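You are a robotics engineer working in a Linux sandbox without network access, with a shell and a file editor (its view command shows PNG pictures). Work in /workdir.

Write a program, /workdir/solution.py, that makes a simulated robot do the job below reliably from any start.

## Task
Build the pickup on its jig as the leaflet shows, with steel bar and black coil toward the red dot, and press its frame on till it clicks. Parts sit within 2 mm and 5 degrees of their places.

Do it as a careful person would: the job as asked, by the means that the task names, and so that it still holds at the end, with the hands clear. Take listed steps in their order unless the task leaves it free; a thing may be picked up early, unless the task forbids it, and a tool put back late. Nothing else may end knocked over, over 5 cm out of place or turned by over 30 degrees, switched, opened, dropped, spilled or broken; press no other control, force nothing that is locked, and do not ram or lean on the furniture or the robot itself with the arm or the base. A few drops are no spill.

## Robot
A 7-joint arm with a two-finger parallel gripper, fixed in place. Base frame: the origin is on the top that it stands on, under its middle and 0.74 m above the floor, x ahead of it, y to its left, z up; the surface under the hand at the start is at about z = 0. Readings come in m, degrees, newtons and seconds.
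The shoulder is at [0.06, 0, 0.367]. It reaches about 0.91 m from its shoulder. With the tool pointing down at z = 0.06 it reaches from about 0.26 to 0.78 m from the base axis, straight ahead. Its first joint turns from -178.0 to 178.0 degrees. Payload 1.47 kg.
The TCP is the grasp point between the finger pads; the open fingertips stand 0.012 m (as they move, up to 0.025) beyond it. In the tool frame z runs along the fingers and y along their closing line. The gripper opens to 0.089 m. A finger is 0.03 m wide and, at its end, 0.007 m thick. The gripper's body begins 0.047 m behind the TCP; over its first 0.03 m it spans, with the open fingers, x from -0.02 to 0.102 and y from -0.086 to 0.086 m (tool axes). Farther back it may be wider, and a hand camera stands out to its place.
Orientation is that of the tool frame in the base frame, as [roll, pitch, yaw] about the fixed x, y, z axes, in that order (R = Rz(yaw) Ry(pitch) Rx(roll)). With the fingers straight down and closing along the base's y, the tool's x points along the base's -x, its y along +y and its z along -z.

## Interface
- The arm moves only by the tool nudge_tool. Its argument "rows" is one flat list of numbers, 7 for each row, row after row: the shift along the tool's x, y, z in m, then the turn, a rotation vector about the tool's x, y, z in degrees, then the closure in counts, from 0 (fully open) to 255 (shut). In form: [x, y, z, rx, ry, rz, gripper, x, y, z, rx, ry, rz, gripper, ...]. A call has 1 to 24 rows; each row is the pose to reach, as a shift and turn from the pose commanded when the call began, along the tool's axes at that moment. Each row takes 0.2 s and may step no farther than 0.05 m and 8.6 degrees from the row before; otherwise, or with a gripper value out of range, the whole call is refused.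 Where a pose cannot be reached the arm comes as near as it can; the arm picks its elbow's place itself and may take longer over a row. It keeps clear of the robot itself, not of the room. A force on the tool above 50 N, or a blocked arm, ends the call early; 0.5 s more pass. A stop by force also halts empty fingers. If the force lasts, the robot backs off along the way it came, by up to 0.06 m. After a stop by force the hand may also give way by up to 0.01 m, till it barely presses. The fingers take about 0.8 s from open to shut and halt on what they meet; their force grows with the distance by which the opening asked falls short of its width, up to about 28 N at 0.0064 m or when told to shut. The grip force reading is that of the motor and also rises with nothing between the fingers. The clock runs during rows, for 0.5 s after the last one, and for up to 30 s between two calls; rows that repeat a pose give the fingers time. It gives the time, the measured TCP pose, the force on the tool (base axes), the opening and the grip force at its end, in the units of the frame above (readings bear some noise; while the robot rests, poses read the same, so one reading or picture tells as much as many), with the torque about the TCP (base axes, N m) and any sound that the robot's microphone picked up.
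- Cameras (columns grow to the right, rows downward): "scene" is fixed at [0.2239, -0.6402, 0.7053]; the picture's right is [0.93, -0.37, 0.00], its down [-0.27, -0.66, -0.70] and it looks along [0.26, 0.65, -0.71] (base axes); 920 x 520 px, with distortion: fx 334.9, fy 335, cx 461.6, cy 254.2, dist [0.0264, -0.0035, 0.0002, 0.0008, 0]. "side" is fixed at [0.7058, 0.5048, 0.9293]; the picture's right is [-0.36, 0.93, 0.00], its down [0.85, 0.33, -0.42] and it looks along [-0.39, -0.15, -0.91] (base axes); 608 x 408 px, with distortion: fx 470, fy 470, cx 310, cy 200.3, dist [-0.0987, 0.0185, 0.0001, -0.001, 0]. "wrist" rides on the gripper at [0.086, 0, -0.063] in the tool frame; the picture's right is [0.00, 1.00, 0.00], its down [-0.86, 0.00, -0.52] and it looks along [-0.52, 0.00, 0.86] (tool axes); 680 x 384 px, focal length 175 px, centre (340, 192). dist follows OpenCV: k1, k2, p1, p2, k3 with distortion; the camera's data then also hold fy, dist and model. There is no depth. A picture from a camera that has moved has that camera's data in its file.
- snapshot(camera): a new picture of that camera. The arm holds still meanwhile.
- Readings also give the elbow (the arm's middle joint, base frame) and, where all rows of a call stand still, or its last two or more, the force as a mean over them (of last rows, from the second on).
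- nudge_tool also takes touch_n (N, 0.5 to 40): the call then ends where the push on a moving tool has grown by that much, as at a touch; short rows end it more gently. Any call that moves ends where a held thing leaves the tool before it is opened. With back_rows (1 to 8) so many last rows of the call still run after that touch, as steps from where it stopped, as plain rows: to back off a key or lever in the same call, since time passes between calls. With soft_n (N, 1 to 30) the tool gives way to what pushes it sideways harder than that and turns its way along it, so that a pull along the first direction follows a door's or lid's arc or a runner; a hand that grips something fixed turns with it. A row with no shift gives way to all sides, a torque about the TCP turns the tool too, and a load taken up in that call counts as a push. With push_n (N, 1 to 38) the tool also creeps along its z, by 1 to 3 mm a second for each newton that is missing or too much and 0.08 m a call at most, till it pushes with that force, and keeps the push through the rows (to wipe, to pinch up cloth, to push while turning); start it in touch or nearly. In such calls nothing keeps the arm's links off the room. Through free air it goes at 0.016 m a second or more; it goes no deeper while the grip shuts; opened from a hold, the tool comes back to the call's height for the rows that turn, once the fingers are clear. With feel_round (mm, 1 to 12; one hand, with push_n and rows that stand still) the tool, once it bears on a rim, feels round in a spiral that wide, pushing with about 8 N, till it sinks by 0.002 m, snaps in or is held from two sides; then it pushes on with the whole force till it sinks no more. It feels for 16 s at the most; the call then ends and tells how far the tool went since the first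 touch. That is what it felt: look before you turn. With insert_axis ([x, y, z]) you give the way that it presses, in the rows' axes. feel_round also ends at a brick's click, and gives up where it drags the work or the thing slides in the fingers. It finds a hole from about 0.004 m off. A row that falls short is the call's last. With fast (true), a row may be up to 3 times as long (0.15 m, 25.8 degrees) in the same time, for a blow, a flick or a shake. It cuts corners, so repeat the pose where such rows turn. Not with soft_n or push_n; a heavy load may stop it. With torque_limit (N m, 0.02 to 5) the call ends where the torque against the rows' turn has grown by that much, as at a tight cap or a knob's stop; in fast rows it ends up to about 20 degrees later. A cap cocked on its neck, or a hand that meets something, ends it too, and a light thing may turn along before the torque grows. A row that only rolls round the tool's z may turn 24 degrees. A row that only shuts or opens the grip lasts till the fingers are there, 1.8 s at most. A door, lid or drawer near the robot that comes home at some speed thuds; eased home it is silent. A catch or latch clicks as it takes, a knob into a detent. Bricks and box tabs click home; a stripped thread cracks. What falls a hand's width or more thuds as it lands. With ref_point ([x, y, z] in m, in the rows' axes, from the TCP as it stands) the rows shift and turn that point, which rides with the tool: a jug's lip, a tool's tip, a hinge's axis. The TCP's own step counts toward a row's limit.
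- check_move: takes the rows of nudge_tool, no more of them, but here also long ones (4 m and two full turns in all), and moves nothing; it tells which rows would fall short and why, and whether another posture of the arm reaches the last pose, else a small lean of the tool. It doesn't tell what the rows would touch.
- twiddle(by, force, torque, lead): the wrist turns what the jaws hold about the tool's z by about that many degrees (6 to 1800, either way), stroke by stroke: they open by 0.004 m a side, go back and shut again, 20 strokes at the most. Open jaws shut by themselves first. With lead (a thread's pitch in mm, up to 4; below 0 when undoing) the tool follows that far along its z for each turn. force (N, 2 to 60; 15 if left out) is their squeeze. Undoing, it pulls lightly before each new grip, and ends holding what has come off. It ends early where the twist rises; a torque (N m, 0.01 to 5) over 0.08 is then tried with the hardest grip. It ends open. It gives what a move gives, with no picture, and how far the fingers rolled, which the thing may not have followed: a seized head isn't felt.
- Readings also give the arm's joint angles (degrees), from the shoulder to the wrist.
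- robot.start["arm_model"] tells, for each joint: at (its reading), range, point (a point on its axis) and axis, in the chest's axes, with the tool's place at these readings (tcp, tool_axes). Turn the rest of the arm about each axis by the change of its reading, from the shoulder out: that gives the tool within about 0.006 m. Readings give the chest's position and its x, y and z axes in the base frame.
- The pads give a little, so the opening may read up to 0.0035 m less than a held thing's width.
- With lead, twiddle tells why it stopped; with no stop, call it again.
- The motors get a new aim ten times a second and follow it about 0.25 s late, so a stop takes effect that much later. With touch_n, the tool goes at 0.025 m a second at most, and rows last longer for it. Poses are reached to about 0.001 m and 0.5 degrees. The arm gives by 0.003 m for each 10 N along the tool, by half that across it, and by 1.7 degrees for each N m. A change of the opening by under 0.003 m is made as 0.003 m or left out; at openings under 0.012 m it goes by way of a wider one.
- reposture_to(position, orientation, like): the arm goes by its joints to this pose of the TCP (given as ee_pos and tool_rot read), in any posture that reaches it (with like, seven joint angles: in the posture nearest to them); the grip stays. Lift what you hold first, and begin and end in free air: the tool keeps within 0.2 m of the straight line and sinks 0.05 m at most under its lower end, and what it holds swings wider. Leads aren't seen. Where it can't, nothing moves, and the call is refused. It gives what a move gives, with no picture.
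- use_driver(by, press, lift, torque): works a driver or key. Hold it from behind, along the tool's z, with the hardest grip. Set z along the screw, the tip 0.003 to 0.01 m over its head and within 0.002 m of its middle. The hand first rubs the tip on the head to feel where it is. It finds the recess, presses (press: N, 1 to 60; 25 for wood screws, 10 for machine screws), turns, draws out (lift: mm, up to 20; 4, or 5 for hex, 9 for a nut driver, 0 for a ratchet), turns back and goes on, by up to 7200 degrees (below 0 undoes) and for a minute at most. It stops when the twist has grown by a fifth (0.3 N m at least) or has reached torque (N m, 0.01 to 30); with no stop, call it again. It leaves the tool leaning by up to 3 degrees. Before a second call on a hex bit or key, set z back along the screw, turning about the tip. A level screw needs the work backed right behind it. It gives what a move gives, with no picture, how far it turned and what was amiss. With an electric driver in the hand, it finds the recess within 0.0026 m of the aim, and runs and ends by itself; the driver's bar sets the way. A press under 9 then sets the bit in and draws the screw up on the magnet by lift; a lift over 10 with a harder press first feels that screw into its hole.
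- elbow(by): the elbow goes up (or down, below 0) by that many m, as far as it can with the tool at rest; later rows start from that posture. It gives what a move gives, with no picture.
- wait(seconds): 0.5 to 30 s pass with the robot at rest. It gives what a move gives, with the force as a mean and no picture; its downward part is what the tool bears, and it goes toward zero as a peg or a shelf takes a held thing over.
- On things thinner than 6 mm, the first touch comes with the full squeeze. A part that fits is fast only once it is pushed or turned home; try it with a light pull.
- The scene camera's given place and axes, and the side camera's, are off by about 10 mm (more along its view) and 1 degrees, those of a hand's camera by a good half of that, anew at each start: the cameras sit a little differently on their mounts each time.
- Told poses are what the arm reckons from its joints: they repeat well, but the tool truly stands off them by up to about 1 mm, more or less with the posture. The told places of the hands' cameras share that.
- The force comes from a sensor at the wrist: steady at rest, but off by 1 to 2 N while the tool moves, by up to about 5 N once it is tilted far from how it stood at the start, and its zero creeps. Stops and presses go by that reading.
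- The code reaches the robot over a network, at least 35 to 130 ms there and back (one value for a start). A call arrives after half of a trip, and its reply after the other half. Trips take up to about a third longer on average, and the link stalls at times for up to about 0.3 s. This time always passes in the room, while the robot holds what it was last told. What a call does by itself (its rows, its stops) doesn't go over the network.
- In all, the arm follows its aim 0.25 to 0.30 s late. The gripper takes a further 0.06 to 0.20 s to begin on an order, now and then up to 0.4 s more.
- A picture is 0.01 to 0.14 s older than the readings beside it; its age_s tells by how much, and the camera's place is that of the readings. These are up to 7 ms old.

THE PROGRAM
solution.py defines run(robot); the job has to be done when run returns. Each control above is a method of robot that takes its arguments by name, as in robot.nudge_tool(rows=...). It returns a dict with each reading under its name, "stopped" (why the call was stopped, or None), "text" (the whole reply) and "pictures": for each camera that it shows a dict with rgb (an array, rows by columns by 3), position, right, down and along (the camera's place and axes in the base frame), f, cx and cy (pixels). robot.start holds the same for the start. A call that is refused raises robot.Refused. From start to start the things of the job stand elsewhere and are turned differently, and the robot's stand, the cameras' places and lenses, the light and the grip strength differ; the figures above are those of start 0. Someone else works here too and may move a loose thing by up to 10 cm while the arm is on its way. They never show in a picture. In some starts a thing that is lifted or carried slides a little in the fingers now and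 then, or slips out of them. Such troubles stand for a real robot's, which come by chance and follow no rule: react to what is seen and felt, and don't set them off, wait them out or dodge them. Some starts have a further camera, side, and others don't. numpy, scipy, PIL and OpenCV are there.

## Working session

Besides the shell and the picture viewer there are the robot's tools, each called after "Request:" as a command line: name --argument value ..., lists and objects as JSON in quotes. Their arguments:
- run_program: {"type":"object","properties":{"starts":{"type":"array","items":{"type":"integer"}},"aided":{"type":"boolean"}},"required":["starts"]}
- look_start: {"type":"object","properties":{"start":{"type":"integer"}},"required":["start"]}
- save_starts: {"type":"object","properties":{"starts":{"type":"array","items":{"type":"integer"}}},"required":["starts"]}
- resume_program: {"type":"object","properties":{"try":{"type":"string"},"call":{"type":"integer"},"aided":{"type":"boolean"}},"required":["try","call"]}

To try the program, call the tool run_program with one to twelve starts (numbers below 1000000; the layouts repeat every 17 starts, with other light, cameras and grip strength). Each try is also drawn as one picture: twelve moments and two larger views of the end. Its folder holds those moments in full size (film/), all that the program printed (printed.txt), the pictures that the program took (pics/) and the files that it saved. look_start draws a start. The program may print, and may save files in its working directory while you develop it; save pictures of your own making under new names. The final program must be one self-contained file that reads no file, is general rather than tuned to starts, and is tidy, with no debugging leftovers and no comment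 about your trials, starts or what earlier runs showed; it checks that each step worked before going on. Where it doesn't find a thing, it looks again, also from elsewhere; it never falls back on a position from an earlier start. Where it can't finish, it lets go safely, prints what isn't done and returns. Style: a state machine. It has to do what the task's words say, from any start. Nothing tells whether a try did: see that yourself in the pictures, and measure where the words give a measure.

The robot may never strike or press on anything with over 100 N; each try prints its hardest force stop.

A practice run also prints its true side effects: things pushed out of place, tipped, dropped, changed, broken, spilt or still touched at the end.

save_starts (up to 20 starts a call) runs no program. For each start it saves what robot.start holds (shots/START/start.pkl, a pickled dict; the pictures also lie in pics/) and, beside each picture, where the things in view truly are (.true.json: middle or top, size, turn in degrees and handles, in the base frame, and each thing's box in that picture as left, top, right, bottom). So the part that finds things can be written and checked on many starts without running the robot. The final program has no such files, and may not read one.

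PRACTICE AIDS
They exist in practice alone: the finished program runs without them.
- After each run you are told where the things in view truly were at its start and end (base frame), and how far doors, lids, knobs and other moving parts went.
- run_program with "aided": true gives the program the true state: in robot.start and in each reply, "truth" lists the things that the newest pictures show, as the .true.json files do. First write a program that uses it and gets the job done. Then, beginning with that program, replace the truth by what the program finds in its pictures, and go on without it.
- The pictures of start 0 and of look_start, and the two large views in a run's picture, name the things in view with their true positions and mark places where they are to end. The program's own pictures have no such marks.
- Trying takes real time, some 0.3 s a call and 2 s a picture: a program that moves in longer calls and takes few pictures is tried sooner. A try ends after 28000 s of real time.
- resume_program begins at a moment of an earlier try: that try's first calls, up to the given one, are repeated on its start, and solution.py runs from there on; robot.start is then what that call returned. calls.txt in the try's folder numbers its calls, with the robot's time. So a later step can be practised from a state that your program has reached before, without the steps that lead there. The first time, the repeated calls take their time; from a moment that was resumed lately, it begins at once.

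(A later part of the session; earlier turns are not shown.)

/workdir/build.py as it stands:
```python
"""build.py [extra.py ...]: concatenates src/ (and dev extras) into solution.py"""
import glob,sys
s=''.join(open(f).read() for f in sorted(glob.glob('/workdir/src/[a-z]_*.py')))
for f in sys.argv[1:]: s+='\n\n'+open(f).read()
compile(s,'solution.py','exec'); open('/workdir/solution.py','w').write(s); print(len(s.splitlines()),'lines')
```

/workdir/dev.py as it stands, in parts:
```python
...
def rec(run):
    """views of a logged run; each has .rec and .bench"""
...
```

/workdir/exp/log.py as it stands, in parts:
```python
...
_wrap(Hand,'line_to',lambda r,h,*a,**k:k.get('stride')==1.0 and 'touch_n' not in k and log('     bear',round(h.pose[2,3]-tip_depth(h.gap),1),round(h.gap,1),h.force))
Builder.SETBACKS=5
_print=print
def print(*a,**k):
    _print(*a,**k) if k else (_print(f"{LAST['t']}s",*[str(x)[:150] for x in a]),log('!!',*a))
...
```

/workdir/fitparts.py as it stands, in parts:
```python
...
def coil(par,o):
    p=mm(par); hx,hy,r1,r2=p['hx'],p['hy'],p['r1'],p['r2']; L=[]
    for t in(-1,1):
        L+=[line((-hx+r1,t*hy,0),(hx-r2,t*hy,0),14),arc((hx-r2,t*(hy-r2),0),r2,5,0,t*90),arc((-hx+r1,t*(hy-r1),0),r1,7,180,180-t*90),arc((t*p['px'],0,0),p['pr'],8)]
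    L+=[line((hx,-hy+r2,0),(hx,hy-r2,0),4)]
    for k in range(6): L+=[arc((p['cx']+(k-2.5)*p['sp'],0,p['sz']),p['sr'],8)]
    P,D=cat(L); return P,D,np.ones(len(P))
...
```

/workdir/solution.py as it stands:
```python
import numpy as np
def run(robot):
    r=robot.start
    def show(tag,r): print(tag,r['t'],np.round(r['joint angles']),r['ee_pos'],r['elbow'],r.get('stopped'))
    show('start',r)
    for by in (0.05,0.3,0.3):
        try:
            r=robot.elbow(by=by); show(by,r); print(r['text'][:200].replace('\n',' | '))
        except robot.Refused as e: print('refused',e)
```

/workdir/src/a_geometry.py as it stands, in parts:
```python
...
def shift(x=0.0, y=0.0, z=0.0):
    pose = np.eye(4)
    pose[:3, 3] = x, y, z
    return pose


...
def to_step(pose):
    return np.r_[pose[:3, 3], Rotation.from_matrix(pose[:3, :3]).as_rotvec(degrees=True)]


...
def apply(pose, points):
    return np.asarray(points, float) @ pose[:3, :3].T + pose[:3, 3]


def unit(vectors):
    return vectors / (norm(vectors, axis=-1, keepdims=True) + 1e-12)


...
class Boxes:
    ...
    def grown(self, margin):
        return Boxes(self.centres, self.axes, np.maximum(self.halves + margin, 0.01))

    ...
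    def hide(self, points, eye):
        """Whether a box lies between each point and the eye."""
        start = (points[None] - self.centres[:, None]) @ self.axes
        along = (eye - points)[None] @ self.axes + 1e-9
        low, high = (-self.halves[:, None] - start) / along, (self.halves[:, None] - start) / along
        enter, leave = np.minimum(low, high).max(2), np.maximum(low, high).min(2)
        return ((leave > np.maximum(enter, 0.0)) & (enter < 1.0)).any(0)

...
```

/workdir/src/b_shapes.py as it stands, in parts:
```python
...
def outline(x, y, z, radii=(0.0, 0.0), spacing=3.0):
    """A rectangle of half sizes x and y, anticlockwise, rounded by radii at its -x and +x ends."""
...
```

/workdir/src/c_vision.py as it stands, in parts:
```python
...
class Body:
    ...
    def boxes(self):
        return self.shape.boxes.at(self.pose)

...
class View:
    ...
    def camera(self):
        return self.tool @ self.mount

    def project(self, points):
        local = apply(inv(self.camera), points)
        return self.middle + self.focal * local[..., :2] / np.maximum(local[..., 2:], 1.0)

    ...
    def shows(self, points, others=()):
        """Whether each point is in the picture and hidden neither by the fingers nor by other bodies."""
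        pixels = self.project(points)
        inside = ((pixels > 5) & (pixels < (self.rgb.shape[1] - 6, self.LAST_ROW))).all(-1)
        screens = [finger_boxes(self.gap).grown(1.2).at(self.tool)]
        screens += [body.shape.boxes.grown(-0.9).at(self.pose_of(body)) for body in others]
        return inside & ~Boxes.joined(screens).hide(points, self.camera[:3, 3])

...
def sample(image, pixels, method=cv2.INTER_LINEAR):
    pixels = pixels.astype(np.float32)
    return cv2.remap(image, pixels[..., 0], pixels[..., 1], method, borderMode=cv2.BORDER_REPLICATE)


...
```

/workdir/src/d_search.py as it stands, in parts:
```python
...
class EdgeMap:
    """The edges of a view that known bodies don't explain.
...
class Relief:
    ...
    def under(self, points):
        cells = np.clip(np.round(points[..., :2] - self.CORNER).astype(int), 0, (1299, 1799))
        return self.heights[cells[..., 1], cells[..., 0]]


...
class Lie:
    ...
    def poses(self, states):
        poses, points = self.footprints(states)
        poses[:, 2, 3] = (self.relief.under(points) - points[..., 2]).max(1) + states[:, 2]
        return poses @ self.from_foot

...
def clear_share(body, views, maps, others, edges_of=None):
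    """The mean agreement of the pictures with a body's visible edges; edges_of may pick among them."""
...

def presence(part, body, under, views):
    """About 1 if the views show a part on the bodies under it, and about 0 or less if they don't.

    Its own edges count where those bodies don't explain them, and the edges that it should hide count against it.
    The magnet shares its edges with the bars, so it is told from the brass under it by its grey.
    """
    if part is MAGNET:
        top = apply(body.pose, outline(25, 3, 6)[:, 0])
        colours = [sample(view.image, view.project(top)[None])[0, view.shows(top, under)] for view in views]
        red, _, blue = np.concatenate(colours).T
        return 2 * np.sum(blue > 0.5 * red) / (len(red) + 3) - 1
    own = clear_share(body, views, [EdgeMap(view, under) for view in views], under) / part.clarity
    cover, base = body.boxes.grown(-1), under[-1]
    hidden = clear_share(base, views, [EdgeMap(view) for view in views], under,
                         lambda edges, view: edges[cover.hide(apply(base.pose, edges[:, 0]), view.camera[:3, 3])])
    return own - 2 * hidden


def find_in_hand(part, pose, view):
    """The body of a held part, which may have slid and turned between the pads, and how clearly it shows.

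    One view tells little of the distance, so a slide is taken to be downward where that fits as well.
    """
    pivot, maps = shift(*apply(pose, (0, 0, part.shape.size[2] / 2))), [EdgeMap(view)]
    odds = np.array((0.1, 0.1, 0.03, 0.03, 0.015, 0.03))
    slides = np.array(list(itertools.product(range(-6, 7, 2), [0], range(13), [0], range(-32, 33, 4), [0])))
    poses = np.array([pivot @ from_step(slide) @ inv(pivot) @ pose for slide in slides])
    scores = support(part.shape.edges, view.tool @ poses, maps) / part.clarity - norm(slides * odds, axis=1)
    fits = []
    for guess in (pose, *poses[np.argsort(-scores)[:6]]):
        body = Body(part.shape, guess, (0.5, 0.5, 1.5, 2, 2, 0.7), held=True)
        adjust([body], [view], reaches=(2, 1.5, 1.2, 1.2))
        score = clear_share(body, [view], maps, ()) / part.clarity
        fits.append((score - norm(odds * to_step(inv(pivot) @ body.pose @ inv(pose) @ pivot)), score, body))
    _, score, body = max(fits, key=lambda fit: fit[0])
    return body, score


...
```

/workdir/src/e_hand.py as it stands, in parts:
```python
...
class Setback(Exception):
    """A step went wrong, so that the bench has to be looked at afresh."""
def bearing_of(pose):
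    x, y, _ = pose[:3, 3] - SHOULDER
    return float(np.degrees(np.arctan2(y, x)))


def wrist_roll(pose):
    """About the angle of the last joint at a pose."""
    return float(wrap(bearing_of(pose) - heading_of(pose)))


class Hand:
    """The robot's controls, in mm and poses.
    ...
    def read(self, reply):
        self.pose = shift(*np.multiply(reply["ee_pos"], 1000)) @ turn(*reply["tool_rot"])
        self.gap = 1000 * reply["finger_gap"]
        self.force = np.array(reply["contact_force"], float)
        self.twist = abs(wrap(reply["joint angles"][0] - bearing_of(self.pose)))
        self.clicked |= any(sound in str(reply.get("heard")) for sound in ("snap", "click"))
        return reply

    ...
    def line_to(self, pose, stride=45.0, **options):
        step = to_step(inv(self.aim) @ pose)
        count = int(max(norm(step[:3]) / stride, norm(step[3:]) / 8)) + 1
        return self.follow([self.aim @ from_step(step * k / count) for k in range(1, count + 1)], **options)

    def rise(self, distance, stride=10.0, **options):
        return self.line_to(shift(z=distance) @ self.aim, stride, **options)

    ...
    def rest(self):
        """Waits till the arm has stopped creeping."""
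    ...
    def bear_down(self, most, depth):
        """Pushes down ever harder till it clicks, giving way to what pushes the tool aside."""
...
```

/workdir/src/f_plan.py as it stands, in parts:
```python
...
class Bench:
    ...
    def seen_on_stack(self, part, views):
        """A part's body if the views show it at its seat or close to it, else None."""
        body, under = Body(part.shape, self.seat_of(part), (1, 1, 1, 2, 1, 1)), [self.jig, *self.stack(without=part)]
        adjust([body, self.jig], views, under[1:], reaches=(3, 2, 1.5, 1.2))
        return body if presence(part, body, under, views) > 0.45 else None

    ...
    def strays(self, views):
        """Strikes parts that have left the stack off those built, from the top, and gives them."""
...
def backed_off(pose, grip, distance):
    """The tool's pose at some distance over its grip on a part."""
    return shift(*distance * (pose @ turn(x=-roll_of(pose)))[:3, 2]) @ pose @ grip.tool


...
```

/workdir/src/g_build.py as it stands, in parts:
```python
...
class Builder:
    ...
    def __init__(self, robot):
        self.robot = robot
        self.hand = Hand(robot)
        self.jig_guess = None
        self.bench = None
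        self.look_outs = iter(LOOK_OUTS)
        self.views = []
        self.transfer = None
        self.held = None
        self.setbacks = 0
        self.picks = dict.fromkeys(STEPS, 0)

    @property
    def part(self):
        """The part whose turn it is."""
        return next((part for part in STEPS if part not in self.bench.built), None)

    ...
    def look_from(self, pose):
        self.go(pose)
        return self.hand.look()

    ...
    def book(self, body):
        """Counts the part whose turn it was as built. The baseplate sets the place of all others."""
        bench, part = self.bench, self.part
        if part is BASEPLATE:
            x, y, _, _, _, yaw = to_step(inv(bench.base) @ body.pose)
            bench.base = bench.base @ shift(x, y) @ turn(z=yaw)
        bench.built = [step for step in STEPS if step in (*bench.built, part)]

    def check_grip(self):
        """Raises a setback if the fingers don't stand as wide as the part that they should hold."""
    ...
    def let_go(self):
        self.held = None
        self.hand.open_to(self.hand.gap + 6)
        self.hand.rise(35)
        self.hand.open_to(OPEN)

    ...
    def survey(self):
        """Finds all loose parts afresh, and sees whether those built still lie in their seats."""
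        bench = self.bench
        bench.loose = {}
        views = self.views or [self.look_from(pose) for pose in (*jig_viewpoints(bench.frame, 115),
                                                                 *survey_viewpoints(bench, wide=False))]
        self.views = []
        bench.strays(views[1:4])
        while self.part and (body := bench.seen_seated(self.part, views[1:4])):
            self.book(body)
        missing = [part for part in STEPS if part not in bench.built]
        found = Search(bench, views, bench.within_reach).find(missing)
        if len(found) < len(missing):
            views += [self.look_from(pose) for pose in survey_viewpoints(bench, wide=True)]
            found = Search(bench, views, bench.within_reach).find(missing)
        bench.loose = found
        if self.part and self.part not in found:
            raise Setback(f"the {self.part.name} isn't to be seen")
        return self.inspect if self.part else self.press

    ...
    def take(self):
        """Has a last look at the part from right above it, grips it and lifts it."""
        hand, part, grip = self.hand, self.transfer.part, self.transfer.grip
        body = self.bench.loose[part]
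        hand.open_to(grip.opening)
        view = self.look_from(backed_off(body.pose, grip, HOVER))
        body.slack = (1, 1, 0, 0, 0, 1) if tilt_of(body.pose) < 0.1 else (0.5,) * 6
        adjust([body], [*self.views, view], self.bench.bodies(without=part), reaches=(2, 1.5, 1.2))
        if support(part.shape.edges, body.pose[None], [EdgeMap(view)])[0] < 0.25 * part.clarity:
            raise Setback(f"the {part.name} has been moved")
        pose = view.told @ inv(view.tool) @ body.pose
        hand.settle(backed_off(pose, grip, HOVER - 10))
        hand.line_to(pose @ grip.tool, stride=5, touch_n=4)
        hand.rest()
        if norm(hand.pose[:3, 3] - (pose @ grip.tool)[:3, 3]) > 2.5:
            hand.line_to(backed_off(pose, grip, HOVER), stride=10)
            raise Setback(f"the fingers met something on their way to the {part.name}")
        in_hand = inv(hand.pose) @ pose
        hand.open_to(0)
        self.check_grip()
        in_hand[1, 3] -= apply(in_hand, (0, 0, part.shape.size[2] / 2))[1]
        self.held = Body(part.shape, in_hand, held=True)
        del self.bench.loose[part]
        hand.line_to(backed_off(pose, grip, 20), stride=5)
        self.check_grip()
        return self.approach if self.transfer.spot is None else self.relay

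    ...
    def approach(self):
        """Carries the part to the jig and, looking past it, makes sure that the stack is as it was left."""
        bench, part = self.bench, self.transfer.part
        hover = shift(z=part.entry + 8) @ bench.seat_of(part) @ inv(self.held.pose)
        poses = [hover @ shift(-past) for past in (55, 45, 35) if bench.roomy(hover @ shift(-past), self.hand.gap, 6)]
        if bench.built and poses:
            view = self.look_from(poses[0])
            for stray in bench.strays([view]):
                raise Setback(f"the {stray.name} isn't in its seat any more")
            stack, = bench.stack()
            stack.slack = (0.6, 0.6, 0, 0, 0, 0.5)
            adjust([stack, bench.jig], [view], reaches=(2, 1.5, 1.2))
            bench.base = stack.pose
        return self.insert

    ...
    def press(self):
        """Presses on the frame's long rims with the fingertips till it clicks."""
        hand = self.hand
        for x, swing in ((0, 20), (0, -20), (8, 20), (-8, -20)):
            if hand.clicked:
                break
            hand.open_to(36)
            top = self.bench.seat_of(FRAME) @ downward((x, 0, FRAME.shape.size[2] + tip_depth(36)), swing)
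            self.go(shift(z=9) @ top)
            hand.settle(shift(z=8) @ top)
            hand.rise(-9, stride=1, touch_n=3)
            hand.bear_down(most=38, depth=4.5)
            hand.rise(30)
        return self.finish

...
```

```bash
cd /workdir && export OMP_NUM_THREADS=1 && python3 - <<'E'
p='src/d_search.py'; s=open(p).read()
old=s[s.index('def presence('):s.index('def find_in_hand(')]
new='''def colour_share(part, body, under, views):
    """How much of a part's top looks unlike what it covers: the magnet and the steel bar are grey on brass,
    and the face plate is evenly brown on a cream and a black coil."""
    length, breadth, height = part.shape.size
    top = apply(body.pose, outline(length / 2 - 4, max(breadth / 2 - 3, 2), height)[:, 0])
    colours = [sample(view.image, view.project(top)[None])[0, view.shows(top, under)] for view in views]
    if part is FACE_PLATE:
        alike = [np.abs(np.log((red + 1) / (np.median(red) + 1))) < 0.4 for red, _, _ in map(np.transpose, colours) if len(red)]
    else:
        alike = [blue > 0.5 * red for red, _, blue in map(np.transpose, colours)]
    return sum(map(np.sum, alike)) / (sum(map(len, alike)) + 3)


def presence(part, body, under, views):
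    """About 1 if the views show a part on the bodies under it, and about 0 or less if they don't.

    Its own edges count where those bodies don't explain them, and the edges that it should hide count against it.
    Parts that share most edges with their neighbours are also told by their colour.
    """
    own = clear_share(body, views, [EdgeMap(view, under) for view in views], under) / part.clarity
    cover, base = body.boxes.grown(-1), under[-1]
    hidden = clear_share(base, views, [EdgeMap(view) for view in views], under,
                         lambda edges, view: edges[cover.hide(apply(base.pose, edges[:, 0]), view.camera[:3, 3])])
    colour = colour_share(part, body, under, views) if part in (MAGNET, KEEPER, FACE_PLATE) else 0.0
    return max(own - 2 * hidden, 2 * colour - 1)


'''
s=s.replace(old,new); open(p,'w').write(s)

p='src/g_build.py'; s=open(p).read()
s=s.replace('''        self.picks = dict.fromkeys(STEPS, 0)
''','''        self.picks = dict.fromkeys(STEPS, 0)
        self.booked = set()
        self.doubted = set()
''')
s=s.replace('''        bench.built = [step for step in STEPS if step in (*bench.built, part)]
''','''        bench.built = [step for step in STEPS if step in (*bench.built, part)]
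        self.booked.add(part)
''')
s=s.replace('''        bench.strays(views[1:4])
''','''        bench.built = [part for part in STEPS if part in self.booked]
        bench.strays(views[1:4])
''')
s=s.replace('''        del self.bench.loose[part]
        hand.line_to(backed_off(pose, grip, 20)''','''        del self.bench.loose[part]
        self.booked.discard(part)
        hand.line_to(backed_off(pose, grip, 20)''')
s=s.replace('''        if bench.built and poses:
            view = self.look_from(poses[0])
            for stray in bench.strays([view]):
                raise Setback(f"the {stray.name} isn't in its seat any more")
''','''        if bench.built and poses and part not in self.doubted:
            view = self.look_from(poses[0])
            for stray in bench.strays([view]):
                self.doubted.add(part)
                raise Setback(f"the {stray.name} isn't to be seen in its seat")
''')
s=s.replace('''            hand.bear_down(most=38, depth=4.5)
            hand.rise(30)
''','''            hand.bear_down(most=38, depth=4.5)
            self.let_go()
''')
open(p,'w').write(s)
E
python3 t6.py | awk '{print $1,$2,$3,$4,$5,substr($0,index($0,"pres"))}'
```

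```text
multiprocessing.pool.RemoteTraceback: 
"""
Traceback (most recent call last):
  File "/workdir/t6.py", line 14, in job
    A=rec(r); out=[]; top=[]
  File "/workdir/dev.py", line 81, in rec
    for n,r in enumerate(pickle.load(open(d+'/rec.pkl','rb'))):
                                     ~~~~^^^^^^^^^^^^^^^^^^^
FileNotFoundError: [Errno 2] No such file or directory: 'runs/025_start43/rec.pkl'
"""

The above exception was the direct cause of the following exception:

Traceback (most recent call last):
  File "/workdir/t6.py", line 27, in <module>
    R=sum(Pool(2).map(job,sorted(glob.glob('runs/02[3-9]_*')+glob.glob('runs/0[3-9]?_*'))),[])
          ~~~~~~~~~~~^^^^^^^^^^^^^^^^^^^^^^^^^^^^^^^^^^^^^^^^^^^^^^^^^^^^^^^^^^^^^^^^^^^^^
FileNotFoundError: [Errno 2] No such file or directory: 'runs/025_start43/rec.pkl'
```

```bash
cd /workdir && export OMP_NUM_THREADS=1 && cat >> dev.py <<'E'
def logged(first=23,last=999): return [f[:-8] for f in sorted(glob.glob('/workdir/runs/*/rec.pkl')) if first<=int(f.split('/')[-2][:3])<=last]
E
sed -i "s#sorted(glob.glob('runs/02\[3-9\]_\*')+glob.glob('runs/0\[3-9\]?_\*'))#logged()#" t6.py && python3 t6.py | awk '{print $1,$2,$3,$4,$5,substr($0,index($0,"pres"))}'
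```

```text
a baseplate 1 n=12 own pres [0.79 0.81 0.91 0.99 1.1 ]
a magnet 1 n=38 own pres [0.85 0.85 0.85 1.15 1.45]
a magnet 0 n=12 own pres [0.   0.01 0.08 0.18 0.19]
a spacer 1 n=26 own pres [1.05 1.21 1.38 1.56 1.67]
a spacer 0 n=12 own pres [-0.59 -0.44 -0.21 -0.07 -0.03]
a steel bar 1 n=22 pres [0.46 0.61 0.99 1.43 1.56]
a steel bar 0 n=13 pres [-0.53 -0.46  0.05  0.15  0.2 ]
a cream coil 1 n=18 pres [1.28 1.41 1.58 1.75 1.78]
a cream coil 0 n=13 pres [-0.88 -0.86 -0.62 -0.38 -0.35]
a black coil 1 n= pres [1.76 1.8  2.   2.19 2.42]
a black coil 0 n= pres [-1.   -0.79 -0.58  0.25  0.25]
a face plate 1 n= pres [0.84 0.84 0.87 0.91 0.94]
a face plate 0 n= pres [-0.67 -0.51 -0.08 -0.02 -0.02]
a frame 0 n= 9 pres [-0.81 -0.78 -0.46 -0.28 -0.2 ]
s magnet 1 n= 9 pres [0.95 0.95 0.95 1.27 1.28]
s spacer 1 n= 7 pres [0.66 0.98 1.24 1.29 1.3 ]
s spacer 0 n= 2 pres [0.1  0.1  0.11 0.11 0.11]
s steel bar 1 n= pres [0.86 0.86 0.89 1.26 1.28]
s steel bar 0 n= pres [-0.6  -0.53 -0.26  0.01  0.08]
s cream coil 1 n= pres [1.74 1.74 1.74 1.74 1.74]
s cream coil 0 n= pres [-0.8  -0.8  -0.78 -0.65 -0.59]
s black coil 0 n= pres [-0.48 -0.48 -0.48 -0.48 -0.48]
s face plate 1 n= pres [0.97 1.01 1.16 1.29 1.34]
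s frame 1 n= 1 pres [1.17 1.17 1.17 1.17 1.17]
s frame 0 n= 6 pres [-0.78 -0.76 -0.73 -0.65 -0.59]
```

```bash
cd /workdir && sed -i 's/presence(part, body, under, views) > 0.45/presence(part, body, under, views) > 0.36/' src/f_plan.py && sed -i 's/^Builder.SETBACKS=5/Builder.SETBACKS=8/' exp/log.py && python3 build.py exp/log.py
```

```text
1744 lines
```

Request:
run_program --starts '[46,47,48,49,50,52,54,56,58,59,60,61]'

```text
start 46: the program ran to its end; ended at 911 s after 713 calls; force stops 0; side effects: none; picture: runs/026_start46/film.png
truly, at the start (base frame, m): brass baseplate middle [0.404, -0.101, 0.014], turned 61.0 degrees; bar magnet middle [0.444, 0.179, 0.003], turned 71.0 degrees; steel keeper bar middle [0.245, -0.113, 0.003], turned 155.0 degrees; maple spacer middle [0.638, 0.193, 0.003], turned -18.0 degrees; black coil middle [0.62, 0.063, 0.017], turned -173.0 degrees; cream coil middle [0.507, 0.178, 0.006], turned -82.0 degrees; walnut face plate middle [0.57, -0.043, 0.018], turned 0.0 degrees; nickel pickup frame middle [0.239, 0.028, 0.028], turned 13.0 degrees; leaflet middle [0.435, 0.338, 0.133], turned 0.0 degrees; copper wire spool middle [-0.03, 0.334, 0.22], turned 0.0 degrees
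truly, at the end (base frame, m): brass baseplate middle [0.4, 0.048, 0.039], turned 0.0 degrees; bar magnet middle [0.401, 0.048, 0.039], turned -180.0 degrees; steel keeper bar middle [0.401, 0.038, 0.039], turned 0.0 degrees; maple spacer middle [0.401, 0.057, 0.038], turned 180.0 degrees; black coil middle [0.401, 0.038, 0.049], turned 0.0 degrees; cream coil middle [0.401, 0.057, 0.047], turned 0.0 degrees; walnut face plate middle [0.401, 0.048, 0.054], turned -1.0 degrees; nickel pickup frame middle [0.4, 0.048, 0.046], turned 0.0 degrees; leaflet middle [0.435, 0.338, 0.133], turned 0.0 degrees
909.7s The pickup is built and its frame has clicked.
views 93 real 686 cpu 28

start 47: the program ran to its end; ended at 936 s after 706 calls; force stops 0; side effects: none; picture: runs/026_start47/film.png
truly, at the start (base frame, m): brass baseplate middle [0.175, -0.294, 0.014], turned 100.0 degrees; bar magnet middle [0.511, -0.192, 0.003], turned 49.0 degrees; steel keeper bar middle [0.186, -0.128, 0.015], turned 9.0 degrees; maple spacer middle [0.426, -0.442, 0.009], turned 36.0 degrees; black coil middle [0.537, -0.376, 0.009], turned 32.0 degrees; cream coil middle [0.322, -0.348, 0.006], turned 117.0 degrees; walnut face plate middle [0.408, -0.398, 0.018], turned -45.0 degrees; nickel pickup frame middle [0.381, -0.045, 0.015], turned -165.0 degrees; leaflet middle [0.606, -0.044, 0.133], turned -46.0 degrees
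truly, at the end (base frame, m): brass baseplate middle [0.352, -0.215, 0.039], turned 135.0 degrees; bar magnet middle [0.352, -0.215, 0.039], turned 135.0 degrees; steel keeper bar middle [0.345, -0.221, 0.039], turned 135.0 degrees; maple spacer middle [0.359, -0.208, 0.038], turned 135.0 degrees; black coil middle [0.345, -0.221, 0.049], turned -45.0 degrees; cream coil middle [0.358, -0.208, 0.047], turned -45.0 degrees; walnut face plate middle [0.352, -0.215, 0.054], turned -45.0 degrees; nickel pickup frame middle [0.352, -0.215, 0.046], turned -45.0 degrees; leaflet middle [0.606, -0.044, 0.133], turned -46.0 degrees
933.5s The pickup is built and its frame has clicked.
views 92 real 654 cpu 27

start 48: the program ran to its end; ended at 958 s after 754 calls; force stops 0; side effects: none; picture: runs/026_start48/film.png
truly, at the start (base frame, m): brass baseplate middle [0.452, -0.112, 0.014], turned 102.0 degrees; bar magnet middle [0.485, 0.301, 0.003], turned 143.0 degrees; steel keeper bar middle [0.475, 0.003, 0.003], turned -130.0 degrees; maple spacer middle [0.721, 0.098, 0.01], turned -120.0 degrees; black coil middle [0.62, 0.132, 0.015], turned 77.0 degrees; cream coil middle [0.375, 0.163, 0.016], turned -166.0 degrees; walnut face plate middle [0.67, 0.057, 0.018], turned 0.0 degrees; nickel pickup frame middle [0.548, 0.0, 0.012], turned 129.0 degrees
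truly, at the end (base frame, m): brass baseplate middle [0.5, 0.148, 0.039], turned -180.0 degrees; bar magnet middle [0.5, 0.148, 0.039], turned -180.0 degrees; steel keeper bar middle [0.501, 0.138, 0.039], turned 0.0 degrees; maple spacer middle [0.5, 0.157, 0.038], turned 0.0 degrees; black coil middle [0.5, 0.139, 0.049], turned 0.0 degrees; cream coil middle [0.5, 0.157, 0.047], turned 0.0 degrees; walnut face plate middle [0.501, 0.148, 0.054], turned 0.0 degrees; nickel pickup frame middle [0.5, 0.148, 0.046], turned -180.0 degrees
895.5s Setback in 'press': stopped in row 5: the held thing left the tool; the commanded pose is now the measured one
955.1s The pickup is built and its frame has clicked.
views 103 real 707 cpu 28

start 49: the program ran to its end; ended at 648 s after 507 calls; force stops 0; side effects: none; picture: runs/026_start49/film.png
truly, at the start (base frame, m): brass baseplate middle [0.455, -0.183, 0.014], turned -63.0 degrees; bar magnet middle [0.549, 0.003, 0.005], turned -65.0 degrees; steel keeper bar middle [0.386, 0.16, 0.003], turned 2.0 degrees; maple spacer middle [0.523, -0.086, 0.003], turned -89.0 degrees; black coil middle [0.682, 0.021, 0.007], turned 96.0 degrees; cream coil middle [0.275, 0.088, 0.022], turned 149.0 degrees; walnut face plate middle [0.62, -0.043, 0.018], turned 0.0 degrees; nickel pickup frame middle [0.53, 0.134, 0.015], turned -157.0 degrees
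truly, at the end (base frame, m): brass baseplate middle [0.45, 0.047, 0.039], turned 0.0 degrees; bar magnet middle [0.451, 0.046, 0.039], turned -180.0 degrees; steel keeper bar middle [0.451, 0.037, 0.039], turned 180.0 degrees; maple spacer middle [0.451, 0.056, 0.039], turned 0.0 degrees; black coil middle [0.682, 0.021, 0.007], turned 96.0 degrees; cream coil middle [0.275, 0.088, 0.022], turned 149.0 degrees; walnut face plate middle [0.62, -0.043, 0.018], turned 0.0 degrees; nickel pickup frame middle [0.53, 0.134, 0.015], turned -157.0 degrees; leaflet middle [0.412, 0.3, 0.133], turned 4.0 degrees; copper wire spool middle [0.05, 0.322, 0.052], turned 0.0 degrees; copper wire spool middle [0.02, 0.334, 0.22], turned 0.0 degrees; copper wire spool middle [-0.085, 0.334, 0.052], turned 0.0 degrees
390.0s Setback in 'take': the fingers aren't holding the spacer
634.6s Setback in 'take': stopped in row 1: the arm was blocked (arm near the robot's body); the commanded pose is now the measured one
636.6s Setback in 'recover': stopped in row 1: the arm was blocked (arm near the robot's body); the commanded pose is now the measured one
638.6s Setback in 'recover': stopped in row 1: the arm was blocked (arm near the robot's body); the commanded pose is now the measured one
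640.6s Setback in 'recover': stopped in row 1: the arm was blocked (arm near the robot's body); the commanded pose is now the measured one
642.6s Setback in 'recover': stopped in row 1: the arm was blocked (arm near the robot's body); the commanded pose is now the measured one
644.6s Setback in 'recover': stopped in row 1: the arm was blocked (arm near the robot's body); the commanded pose is now the measured one
646.6s Setback in 'recover': stopped in row 1: the arm was blocked (arm near the robot's body); the commanded pose is now the measured one
646.6s Not done: the cream coil isn't in its seat; the black coil isn't in its seat; the face plate isn't in its seat; the frame isn't in its seat; the frame
647.5s Setback in 'finish': stopped in row 1: the arm was blocked (arm near the robot's body); the commanded pose is now the measured one
views 75 real 421 cpu 27

start 50: the program ran to its end; ended at 770 s after 601 calls; force stops 0; side effects: none; picture: runs/026_start50/film.png
truly, at the start (base frame, m): brass baseplate middle [0.387, 0.192, 0.02], turned 86.0 degrees; bar magnet middle [0.467, 0.048, 0.003], turned 86.0 degrees; steel keeper bar middle [0.553, 0.324, 0.003], turned -82.0 degrees; maple spacer middle [0.604, 0.311, 0.003], turned 70.0 degrees; black coil middle [0.636, 0.055, 0.007], turned 148.0 degrees; cream coil middle [0.657, 0.126, 0.009], turned 124.0 degrees; walnut face plate middle [0.721, 0.107, 0.018], turned 0.0 degrees; nickel pickup frame middle [0.381, 0.027, 0.012], turned 144.0 degrees; leaflet middle [0.507, 0.5, 0.133], turned -3.0 degrees; copper wire spool middle [0.12, 0.484, 0.22], turned 0.0 degrees; copper wire spool middle [0.15, 0.472, 0.052], turned 0.0 degrees
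truly, at the end (base frame, m): brass baseplate middle [0.55, 0.197, 0.039], turned 180.0 degrees; bar magnet middle [0.551, 0.197, 0.039], turned 0.0 degrees; steel keeper bar middle [0.551, 0.188, 0.039], turned 0.0 degrees; maple spacer middle [0.551, 0.207, 0.038], turned 180.0 degrees; black coil middle [0.551, 0.188, 0.049], turned 0.0 degrees; cream coil middle [0.551, 0.207, 0.047], turned -1.0 degrees; walnut face plate middle [0.55, 0.197, 0.054], turned 0.0 degrees; nickel pickup frame middle [0.55, 0.197, 0.046], turned 180.0 degrees; leaflet middle [0.507, 0.5, 0.133], turned -3.0 degrees
767.6s The pickup is built and its frame has clicked.
views 84 real 566 cpu 25

start 52: the program ran to its end; ended at 1011 s after 770 calls; force stops 0; side effects: none; picture: runs/026_start52/film.png
truly, at the start (base frame, m): brass baseplate middle [0.262, -0.056, 0.014], turned -146.0 degrees; bar magnet middle [0.254, 0.126, 0.003], turned -100.0 degrees; steel keeper bar middle [0.31, 0.163, 0.003], turned -179.0 degrees; maple spacer middle [0.55, 0.181, 0.018], turned 130.0 degrees; black coil middle [0.59, 0.026, 0.007], turned 109.0 degrees; cream coil middle [0.366, -0.003, 0.006], turned 110.0 degrees; walnut face plate middle [0.52, 0.007, 0.018], turned 0.0 degrees; nickel pickup frame middle [0.191, 0.175, 0.028], turned -55.0 degrees
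truly, at the end (base frame, m): brass baseplate middle [0.35, 0.097, 0.039], turned 0.0 degrees; bar magnet middle [0.351, 0.097, 0.039], turned 0.0 degrees; steel keeper bar middle [0.351, 0.088, 0.039], turned 0.0 degrees; maple spacer middle [0.351, 0.107, 0.038], turned -180.0 degrees; black coil middle [0.351, 0.088, 0.049], turned 0.0 degrees; cream coil middle [0.351, 0.107, 0.047], turned 0.0 degrees; walnut face plate middle [0.351, 0.098, 0.054], turned 0.0 degrees; nickel pickup frame middle [0.35, 0.097, 0.046], turned 0.0 degrees; leaflet middle [0.301, 0.367, 0.133], turned -7.0 degrees
1009.0s The pickup is built and its frame has clicked.
views 99 real 719 cpu 28

start 54: the program ran to its end; ended at 1004 s after 748 calls; force stops 0; side effects: none; picture: runs/026_start54/film.png
truly, at the start (base frame, m): brass baseplate middle [0.466, -0.09, 0.014], turned 49.0 degrees; bar magnet middle [0.538, -0.009, 0.003], turned 174.0 degrees; steel keeper bar middle [0.433, 0.223, 0.003], turned 154.0 degrees; maple spacer middle [0.675, -0.044, 0.003], turned -89.0 degrees; black coil middle [0.698, 0.05, 0.007], turned 139.0 degrees; cream coil middle [0.585, 0.243, 0.006], turned -19.0 degrees; walnut face plate middle [0.62, 0.007, 0.018], turned 0.0 degrees; nickel pickup frame middle [0.323, -0.078, 0.012], turned -122.0 degrees; leaflet middle [0.432, 0.4, 0.133], turned -2.0 degrees
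truly, at the end (base frame, m): brass baseplate middle [0.45, 0.097, 0.039], turned 0.0 degrees; bar magnet middle [0.451, 0.097, 0.039], turned 180.0 degrees; steel keeper bar middle [0.451, 0.088, 0.039], turned 179.0 degrees; maple spacer middle [0.451, 0.107, 0.038], turned 180.0 degrees; black coil middle [0.451, 0.088, 0.049], turned -1.0 degrees; cream coil middle [0.451, 0.107, 0.047], turned -1.0 degrees; walnut face plate middle [0.451, 0.097, 0.054], turned -1.0 degrees; nickel pickup frame middle [0.45, 0.097, 0.046], turned 180.0 degrees; leaflet middle [0.432, 0.4, 0.133], turned -2.0 degrees
189.1s Setback in 'take': the magnet has been moved
1002.0s The pickup is built and its frame has clicked.
views 106 real 700 cpu 35

start 56: the program ran to its end; ended at 1470 s after 1094 calls; force stops 0; side effects: none; picture: runs/026_start56/film.png
truly, at the start (base frame, m): brass baseplate middle [0.229, -0.092, 0.02], turned 112.0 degrees; bar magnet middle [0.299, -0.008, 0.015], turned -50.0 degrees; steel keeper bar middle [0.437, -0.226, 0.009], turned 13.0 degrees; maple spacer middle [0.574, -0.133, 0.003], turned 151.0 degrees; black coil middle [0.267, -0.244, 0.007], turned -80.0 degrees; cream coil middle [0.183, -0.213, 0.006], turned 117.0 degrees; walnut face plate middle [0.408, -0.327, 0.018], turned -45.0 degrees; nickel pickup frame middle [0.4, -0.006, 0.012], turned -23.0 degrees; leaflet middle [0.602, 0.049, 0.133], turned -46.0 degrees
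truly, at the end (base frame, m): brass baseplate middle [0.352, -0.144, 0.039], turned -45.0 degrees; bar magnet middle [0.352, -0.144, 0.039], turned 135.0 degrees; steel keeper bar middle [0.345, -0.151, 0.039], turned -44.0 degrees; maple spacer middle [0.358, -0.137, 0.038], turned -45.0 degrees; black coil middle [0.345, -0.151, 0.049], turned -45.0 degrees; cream coil middle [0.358, -0.138, 0.047], turned -45.0 degrees; walnut face plate middle [0.352, -0.144, 0.054], turned -45.0 degrees; nickel pickup frame middle [0.352, -0.144, 0.046], turned -45.0 degrees; leaflet middle [0.602, 0.049, 0.133], turned -46.0 degrees
702.4s Setback in 'insert': the steel bar doesn't go into its seat
777.3s Setback in 'inspect': it found no way there; nothing moved
841.0s Setback in 'inspect': it found no way there; nothing moved
1321.1s Setback in 'take': the frame has been moved
1467.9s The pickup is built and its frame has clicked.
views 161 real 967 cpu 53

start 58: the program ran to its end; ended at 890 s after 716 calls; force stops 0; side effects: none; picture: runs/026_start58/film.png
truly, at the start (base frame, m): brass baseplate middle [0.362, -0.114, 0.014], turned -172.0 degrees; bar magnet middle [0.607, 0.007, 0.003], turned 89.0 degrees; steel keeper bar middle [0.511, 0.236, 0.003], turned 10.0 degrees; maple spacer middle [0.747, 0.154, 0.003], turned 127.0 degrees; black coil middle [0.609, 0.198, 0.01], turned 92.0 degrees; cream coil middle [0.402, 0.192, 0.009], turned 172.0 degrees; walnut face plate middle [0.67, 0.007, 0.018], turned 0.0 degrees; nickel pickup frame middle [0.5, -0.082, 0.012], turned 155.0 degrees; leaflet middle [0.468, 0.39, 0.133], turned 2.0 degrees
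truly, at the end (base frame, m): brass baseplate middle [0.5, 0.097, 0.039], turned -180.0 degrees; bar magnet middle [0.501, 0.098, 0.039], turned -180.0 degrees; steel keeper bar middle [0.5, 0.088, 0.039], turned 180.0 degrees; maple spacer middle [0.501, 0.107, 0.038], turned 0.0 degrees; black coil middle [0.501, 0.088, 0.049], turned 0.0 degrees; walnut face plate middle [0.501, 0.098, 0.054], turned 0.0 degrees; nickel pickup frame middle [0.5, 0.097, 0.046], turned -180.0 degrees; leaflet middle [0.468, 0.39, 0.133], turned 2.0 degrees
888.0s The pickup is built and its frame has clicked.
views 92 real 608 cpu 27

start 59: the program ran to its end; ended at 1238 s after 891 calls; force stops 0; side effects: none; picture: runs/026_start59/film.png
truly, at the start (base frame, m): brass baseplate middle [0.324, -0.07, 0.014], turned 53.0 degrees; bar magnet middle [0.342, 0.066, 0.003], turned -167.0 degrees; steel keeper bar middle [0.393, 0.24, 0.003], turned 12.0 degrees; maple spacer middle [0.487, 0.164, 0.017], turned 165.0 degrees; black coil middle [0.601, 0.01, 0.007], turned 144.0 degrees; cream coil middle [0.264, 0.269, 0.006], turned 10.0 degrees; walnut face plate middle [0.52, 0.057, 0.018], turned 0.0 degrees; nickel pickup frame middle [0.446, 0.021, 0.012], turned -77.0 degrees; leaflet middle [0.356, 0.434, 0.133], turned 3.0 degrees; copper wire spool middle [0.74, 0.434, 0.052], turned 0.0 degrees; copper wire spool middle [0.85, 0.422, 0.22], turned 0.0 degrees
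truly, at the end (base frame, m): brass baseplate middle [0.35, 0.148, 0.039], turned 0.0 degrees; bar magnet middle [0.351, 0.148, 0.039], turned -180.0 degrees; steel keeper bar middle [0.351, 0.138, 0.039], turned 0.0 degrees; maple spacer middle [0.351, 0.157, 0.038], turned 0.0 degrees; black coil middle [0.351, 0.138, 0.049], turned 0.0 degrees; cream coil middle [0.351, 0.157, 0.047], turned 0.0 degrees; walnut face plate middle [0.351, 0.148, 0.054], turned 0.0 degrees; nickel pickup frame middle [0.35, 0.148, 0.046], turned 0.0 degrees; leaflet middle [0.356, 0.434, 0.133], turned 3.0 degrees
345.2s Setback in 'approach': stopped in row 18: the held thing left the tool; the commanded pose is now the measured one
921.2s Setback in 'relay': stopped in row 14: the held thing left the tool; the commanded pose is now the measured one
1235.7s The pickup is built and its frame has clicked.
views 128 real 806 cpu 43

start 60: the program ran to its end; ended at 885 s after 670 calls; force stops 0; side effects: none; picture: runs/026_start60/film.png
truly, at the start (base frame, m): brass baseplate middle [0.262, 0.071, 0.017], turned 167.0 degrees; bar magnet middle [0.362, -0.041, 0.003], turned 159.0 degrees; steel keeper bar middle [0.261, 0.189, 0.003], turned -120.0 degrees; maple spacer middle [0.429, 0.249, 0.003], turned -110.0 degrees; black coil middle [0.344, 0.262, 0.007], turned 61.0 degrees; cream coil middle [0.346, 0.062, 0.006], turned 106.0 degrees; walnut face plate middle [0.52, 0.057, 0.018], turned 0.0 degrees; nickel pickup frame middle [0.46, -0.008, 0.012], turned -24.0 degrees
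truly, at the end (base frame, m): brass baseplate middle [0.35, 0.148, 0.039], turned 0.0 degrees; bar magnet middle [0.35, 0.147, 0.039], turned 180.0 degrees; steel keeper bar middle [0.351, 0.138, 0.039], turned 180.0 degrees; maple spacer middle [0.351, 0.157, 0.038], turned 0.0 degrees; black coil middle [0.351, 0.138, 0.049], turned 0.0 degrees; cream coil middle [0.351, 0.157, 0.047], turned 0.0 degrees; walnut face plate middle [0.351, 0.148, 0.054], turned 0.0 degrees; nickel pickup frame middle [0.35, 0.148, 0.046], turned 0.0 degrees; leaflet middle [0.367, 0.437, 0.133], turned 6.0 degrees
384.3s Setback in 'inspect': stopped in row 3: the arm was blocked (arm near the robot's body); the commanded pose is now the measured one
883.3s The pickup is built and its frame has clicked.
views 100 real 603 cpu 31

start 61: the program ran to its end; ended at 927 s after 751 calls; force stops 0; side effects: none; picture: runs/026_start61/film.png
truly, at the start (base frame, m): brass baseplate middle [0.254, 0.359, 0.018], turned 119.0 degrees; bar magnet middle [0.582, 0.526, 0.006], turned -17.0 degrees; steel keeper bar middle [0.352, 0.392, 0.003], turned -114.0 degrees; maple spacer middle [0.322, 0.602, 0.003], turned 147.0 degrees; black coil middle [0.27, 0.571, 0.007], turned -106.0 degrees; cream coil middle [0.243, 0.484, 0.006], turned -101.0 degrees; walnut face plate middle [0.504, 0.514, 0.018], turned 45.0 degrees; nickel pickup frame middle [0.407, 0.29, 0.012], turned 84.0 degrees
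truly, at the end (base frame, m): brass baseplate middle [0.32, 0.458, 0.039], turned -135.0 degrees; bar magnet middle [0.321, 0.458, 0.039], turned 45.0 degrees; steel keeper bar middle [0.327, 0.452, 0.039], turned -135.0 degrees; maple spacer middle [0.314, 0.465, 0.038], turned 45.0 degrees; black coil middle [0.327, 0.452, 0.049], turned 45.0 degrees; cream coil middle [0.314, 0.465, 0.047], turned 45.0 degrees; walnut face plate middle [0.32, 0.458, 0.054], turned 45.0 degrees; nickel pickup frame middle [0.32, 0.458, 0.046], turned 45.0 degrees; leaflet middle [0.113, 0.649, 0.133], turned 53.0 degrees
924.9s The pickup is built and its frame has clicked.
views 99 real 723 cpu 28
```

```bash
cd /workdir && mkdir -p bak/c6a && cp src/* bak/c6a/
tail -42 runs/026_start49/log.txt | cut -c1-200; echo; grep -B6 -A3 blocked runs/026_start60/log.txt | cut -c1-170
```

```text
   examine 0.77 [-64.5 113.4  -0.7   0.6   0.1   1.8]
   plan (True, 58, 4.0, array([ -0. , -12. ,  22.9, 180. ,   0. ,  90. ]), 'tilt', 0)
[556.7s c431 v67] take steel bar q [ 32  15  -1 149   1  16 109]
   share [93]
   gap 58.0 [-0.4  0.1  0.3]
[579.8s c452 v68] approach steel bar q [ 31  23  -2 148   5   9 112]
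   presence spacer 1.38
   presence magnet 0.95
[588.1s c457 v69] insert steel bar q [-32  18  24 144 -22  20 -78]
   in hand 1.62 [0.  0.1 0.2] [-0.  -0.1  0. ] base [ 0.  -0.7 -0.1]
   insert [ 1.   0.1 -0.6] [-0.8 -0.4  3.1]
[607.2s c474 v70] check steel bar q [-26  18  26 145 -21  21 -72]
   presence steel bar 1.39
   seated? steel bar True [ 0.7 -0.  -0.6 -0.3  0.4  0.1]
[611.8s c480 v72] inspect cream coil q [-30  16  23 147 -19  20 -69]
   examine 0.71 [-175.3   41.4   16.3   -0.8    0.   148.7]
   plan (array([   0., -135.,   -0.,    0.,    0.,    0.]), 18.4, 4.5, array([-15. ,   0. ,  26.7, 180. ,   0. ,   0. ]), 'tilt', 0)
[630.9s c492 v75] take cream coil q [-23   0  51 173   1   7 127]
   stop stopped in row 1: the arm was blocked (arm near the robot's  [278.8 113.4  82.7] [-0.5 -0.2  0.5]
!! Setback in 'take': stopped in row 1: the arm was blocked (arm near the robot's body); the commanded pose is now the measured one
[634.6s c494 v75] recover cream coil q [-23   0  51 173   1   7 127]
   stop stopped in row 1: the arm was blocked (arm near the robot's  [278.8 113.4  82.7] [-0.5 -0.1  0.5]
!! Setback in 'recover': stopped in row 1: the arm was blocked (arm near the robot's body); the commanded pose is now the measured one
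[636.6s c496 v75] recover cream coil q [-23   0  51 173   1   7 127]
   stop stopped in row 1: the arm was blocked (arm near the robot's  [278.8 113.4  82.7] [-0.4 -0.1  0.5]
!! Setback in 'recover': stopped in row 1: the arm was blocked (arm near the robot's body); the commanded pose is now the measured one
[638.6s c498 v75] recover cream coil q [-23   0  51 173   1   7 127]
   stop stopped in row 1: the arm was blocked (arm near the robot's  [278.8 113.4  82.7] [-0.5 -0.1  0.5]
!! Setback in 'recover': stopped in row 1: the arm was blocked (arm near the robot's body); the commanded pose is now the measured one
[640.6s c500 v75] recover cream coil q [-23   0  51 173   1   7 127]
   stop stopped in row 1: the arm was blocked (arm near the robot's  [278.8 113.4  82.7] [-0.4  0.   0.4]
!! Setback in 'recover': stopped in row 1: the arm was blocked (arm near the robot's body); the commanded pose is now the measured one
[642.6s c502 v75] recover cream coil q [-23   0  51 173   1   7 127]
   stop stopped in row 1: the arm was blocked (arm near the robot's  [278.8 113.4  82.7] [-0.5  0.1  0.5]
!! Setback in 'recover': stopped in row 1: the arm was blocked (arm near the robot's body); the commanded pose is now the measured one
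[644.6s c504 v75] recover cream coil q [-23   0  51 173   1   7 127]
   stop stopped in row 1: the arm was blocked (arm near the robot's  [278.8 113.4  82.7] [-0.5  0.   0.4]
!! Setback in 'recover': stopped in row 1: the arm was blocked (arm near the robot's body); the commanded pose is now the measured one
[646.6s c506 v75] finish cream coil q [-23   0  51 173   1   7 127]
!! Not done: the cream coil isn't in its seat; the black coil isn't in its seat; the face plate isn't in its seat; the frame isn't in its seat; the frame hasn't clicked.
   stop stopped in row 1: the arm was blocked (arm near the robot's  [278.8 113.4  82.7] [-0.5  0.   0.4]
!! Setback in 'finish': stopped in row 1: the arm was blocked (arm near the robot's body); the commanded pose is now the measured one

   in hand 1.38 [-0.4  0.2 -0.1] [-1.9 -0.1 -0. ] base [0.4 0.3 0.2]
   insert [ 0.7  0.2 -0.5] [-0.5 -0.3  3.7]
[368.9s c270 v41] check spacer q [  1   9  25 157 -12  14 -52]
   presence spacer 1.3
   seated? spacer True [-0.6 -0.3 -0.9 -1.6 -0.1 -0.1]
[373.9s c276 v43] inspect steel bar q [ -8   8  23 160 -11  14 -74]
   stop stopped in row 3: the arm was blocked (arm near the robot's  [248.2 208.5 104.7] [ 0.2 -0.3  0.4]
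!! Setback in 'inspect': stopped in row 3: the arm was blocked (arm near the robot's body); the commanded pose is now the measured one
[384.3s c282 v44] recover steel bar q [-25  -8  80 166  28  17  82]
[386.6s c284 v44] survey steel bar q [-10 -19  67 165  39  28  74]
   presence spacer 1.25
```

View /workdir/runs/026_start49/film.png

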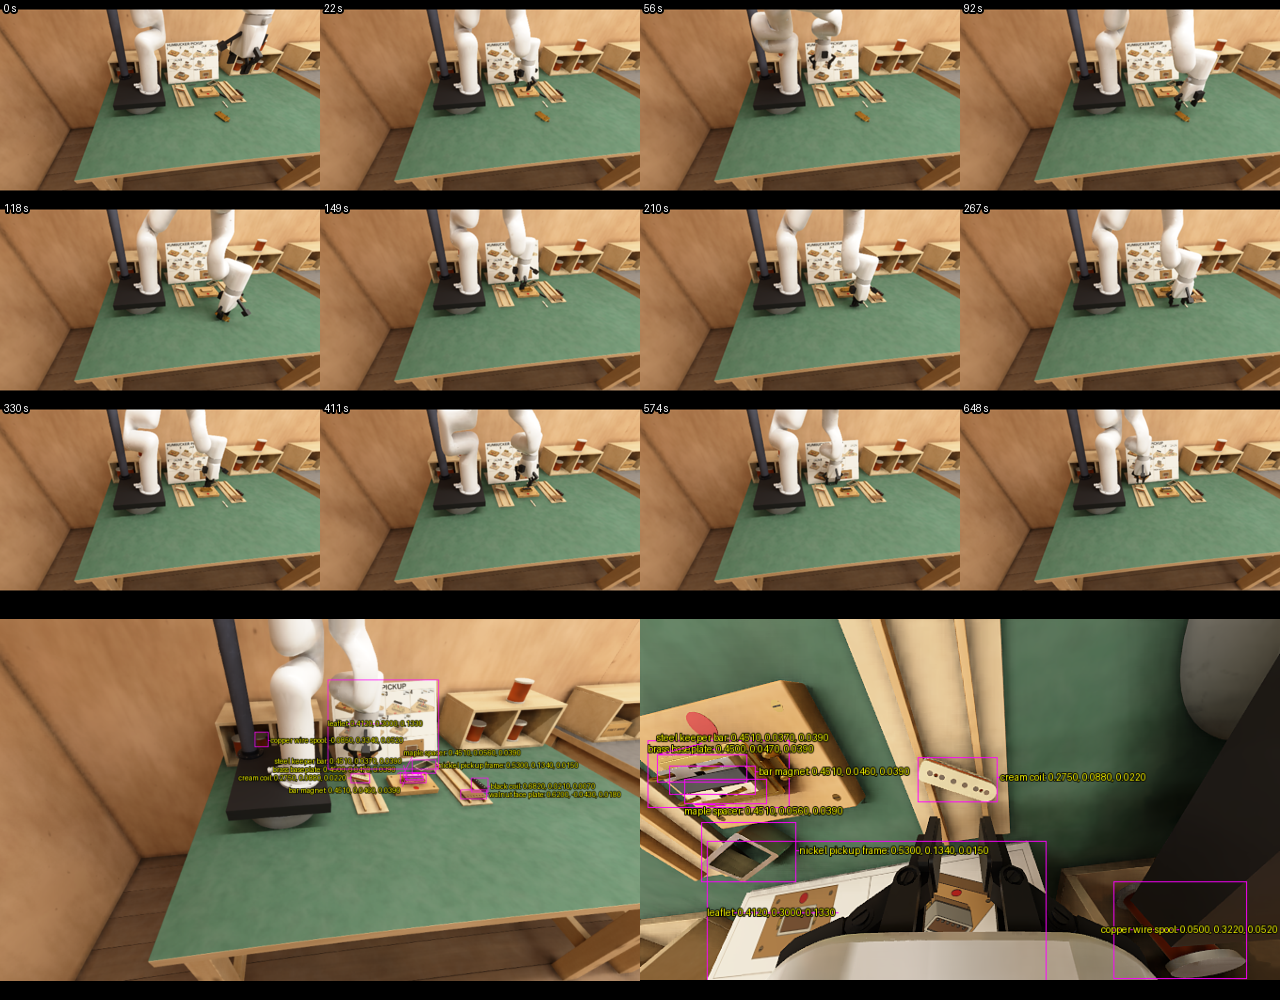

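```bash
cd /workdir && cat > exp/probe.py <<'E'
def run(robot):
    np.set_printoptions(precision=0,suppress=True)
    h=Hand(robot); print(robot.start['joint angles'],h.pose[:3,3])
    def chk(poses):
        steps=[to_step(inv(h.aim)@p) for p in poses]
        return robot.check_move(rows=[float(v) for s in steps for v in (*s[:3]/1000,*s[3:],h.closure)])
    out=unit((h.pose[:3,3]-SHOULDER)*(1,1,0))
    for n,d in (('up',(0,0,22)),('up100',(0,0,100)),('down',(0,0,-20)),('out',out*40),('outup',out*20+(0,0,20)),('outup3',out*10+(0,0,30))):
        r=chk([shift(*d)@h.aim]); print(n,{k:v for k,v in r.items() if k not in('text','pictures')},repr(r['text'][:400]))
    try:
        r=robot.reposture_to(position=list(h.pose[:3,3]/1000),orientation=list(Rotation.from_matrix(h.pose[:3,:3]).as_euler('xyz',degrees=True)),like=[bearing_of(h.pose),0,0,170,0,10,wrist_roll(h.pose)])
        print(r['t'],r['joint angles'],r['ee_pos'],r['text'][-200:]); h.read(r); h.rest()
        for n,d in (('up',(0,0,22)),('up100',(0,0,100))):
            r=chk([shift(*d)@h.aim]); print(n,repr(r['text'][:400]))
    except robot.Refused as e: print('refused',e)
    print(robot.start.get('arm_model'))
E
python3 build.py exp/probe.py
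```

```text
1706 lines
```

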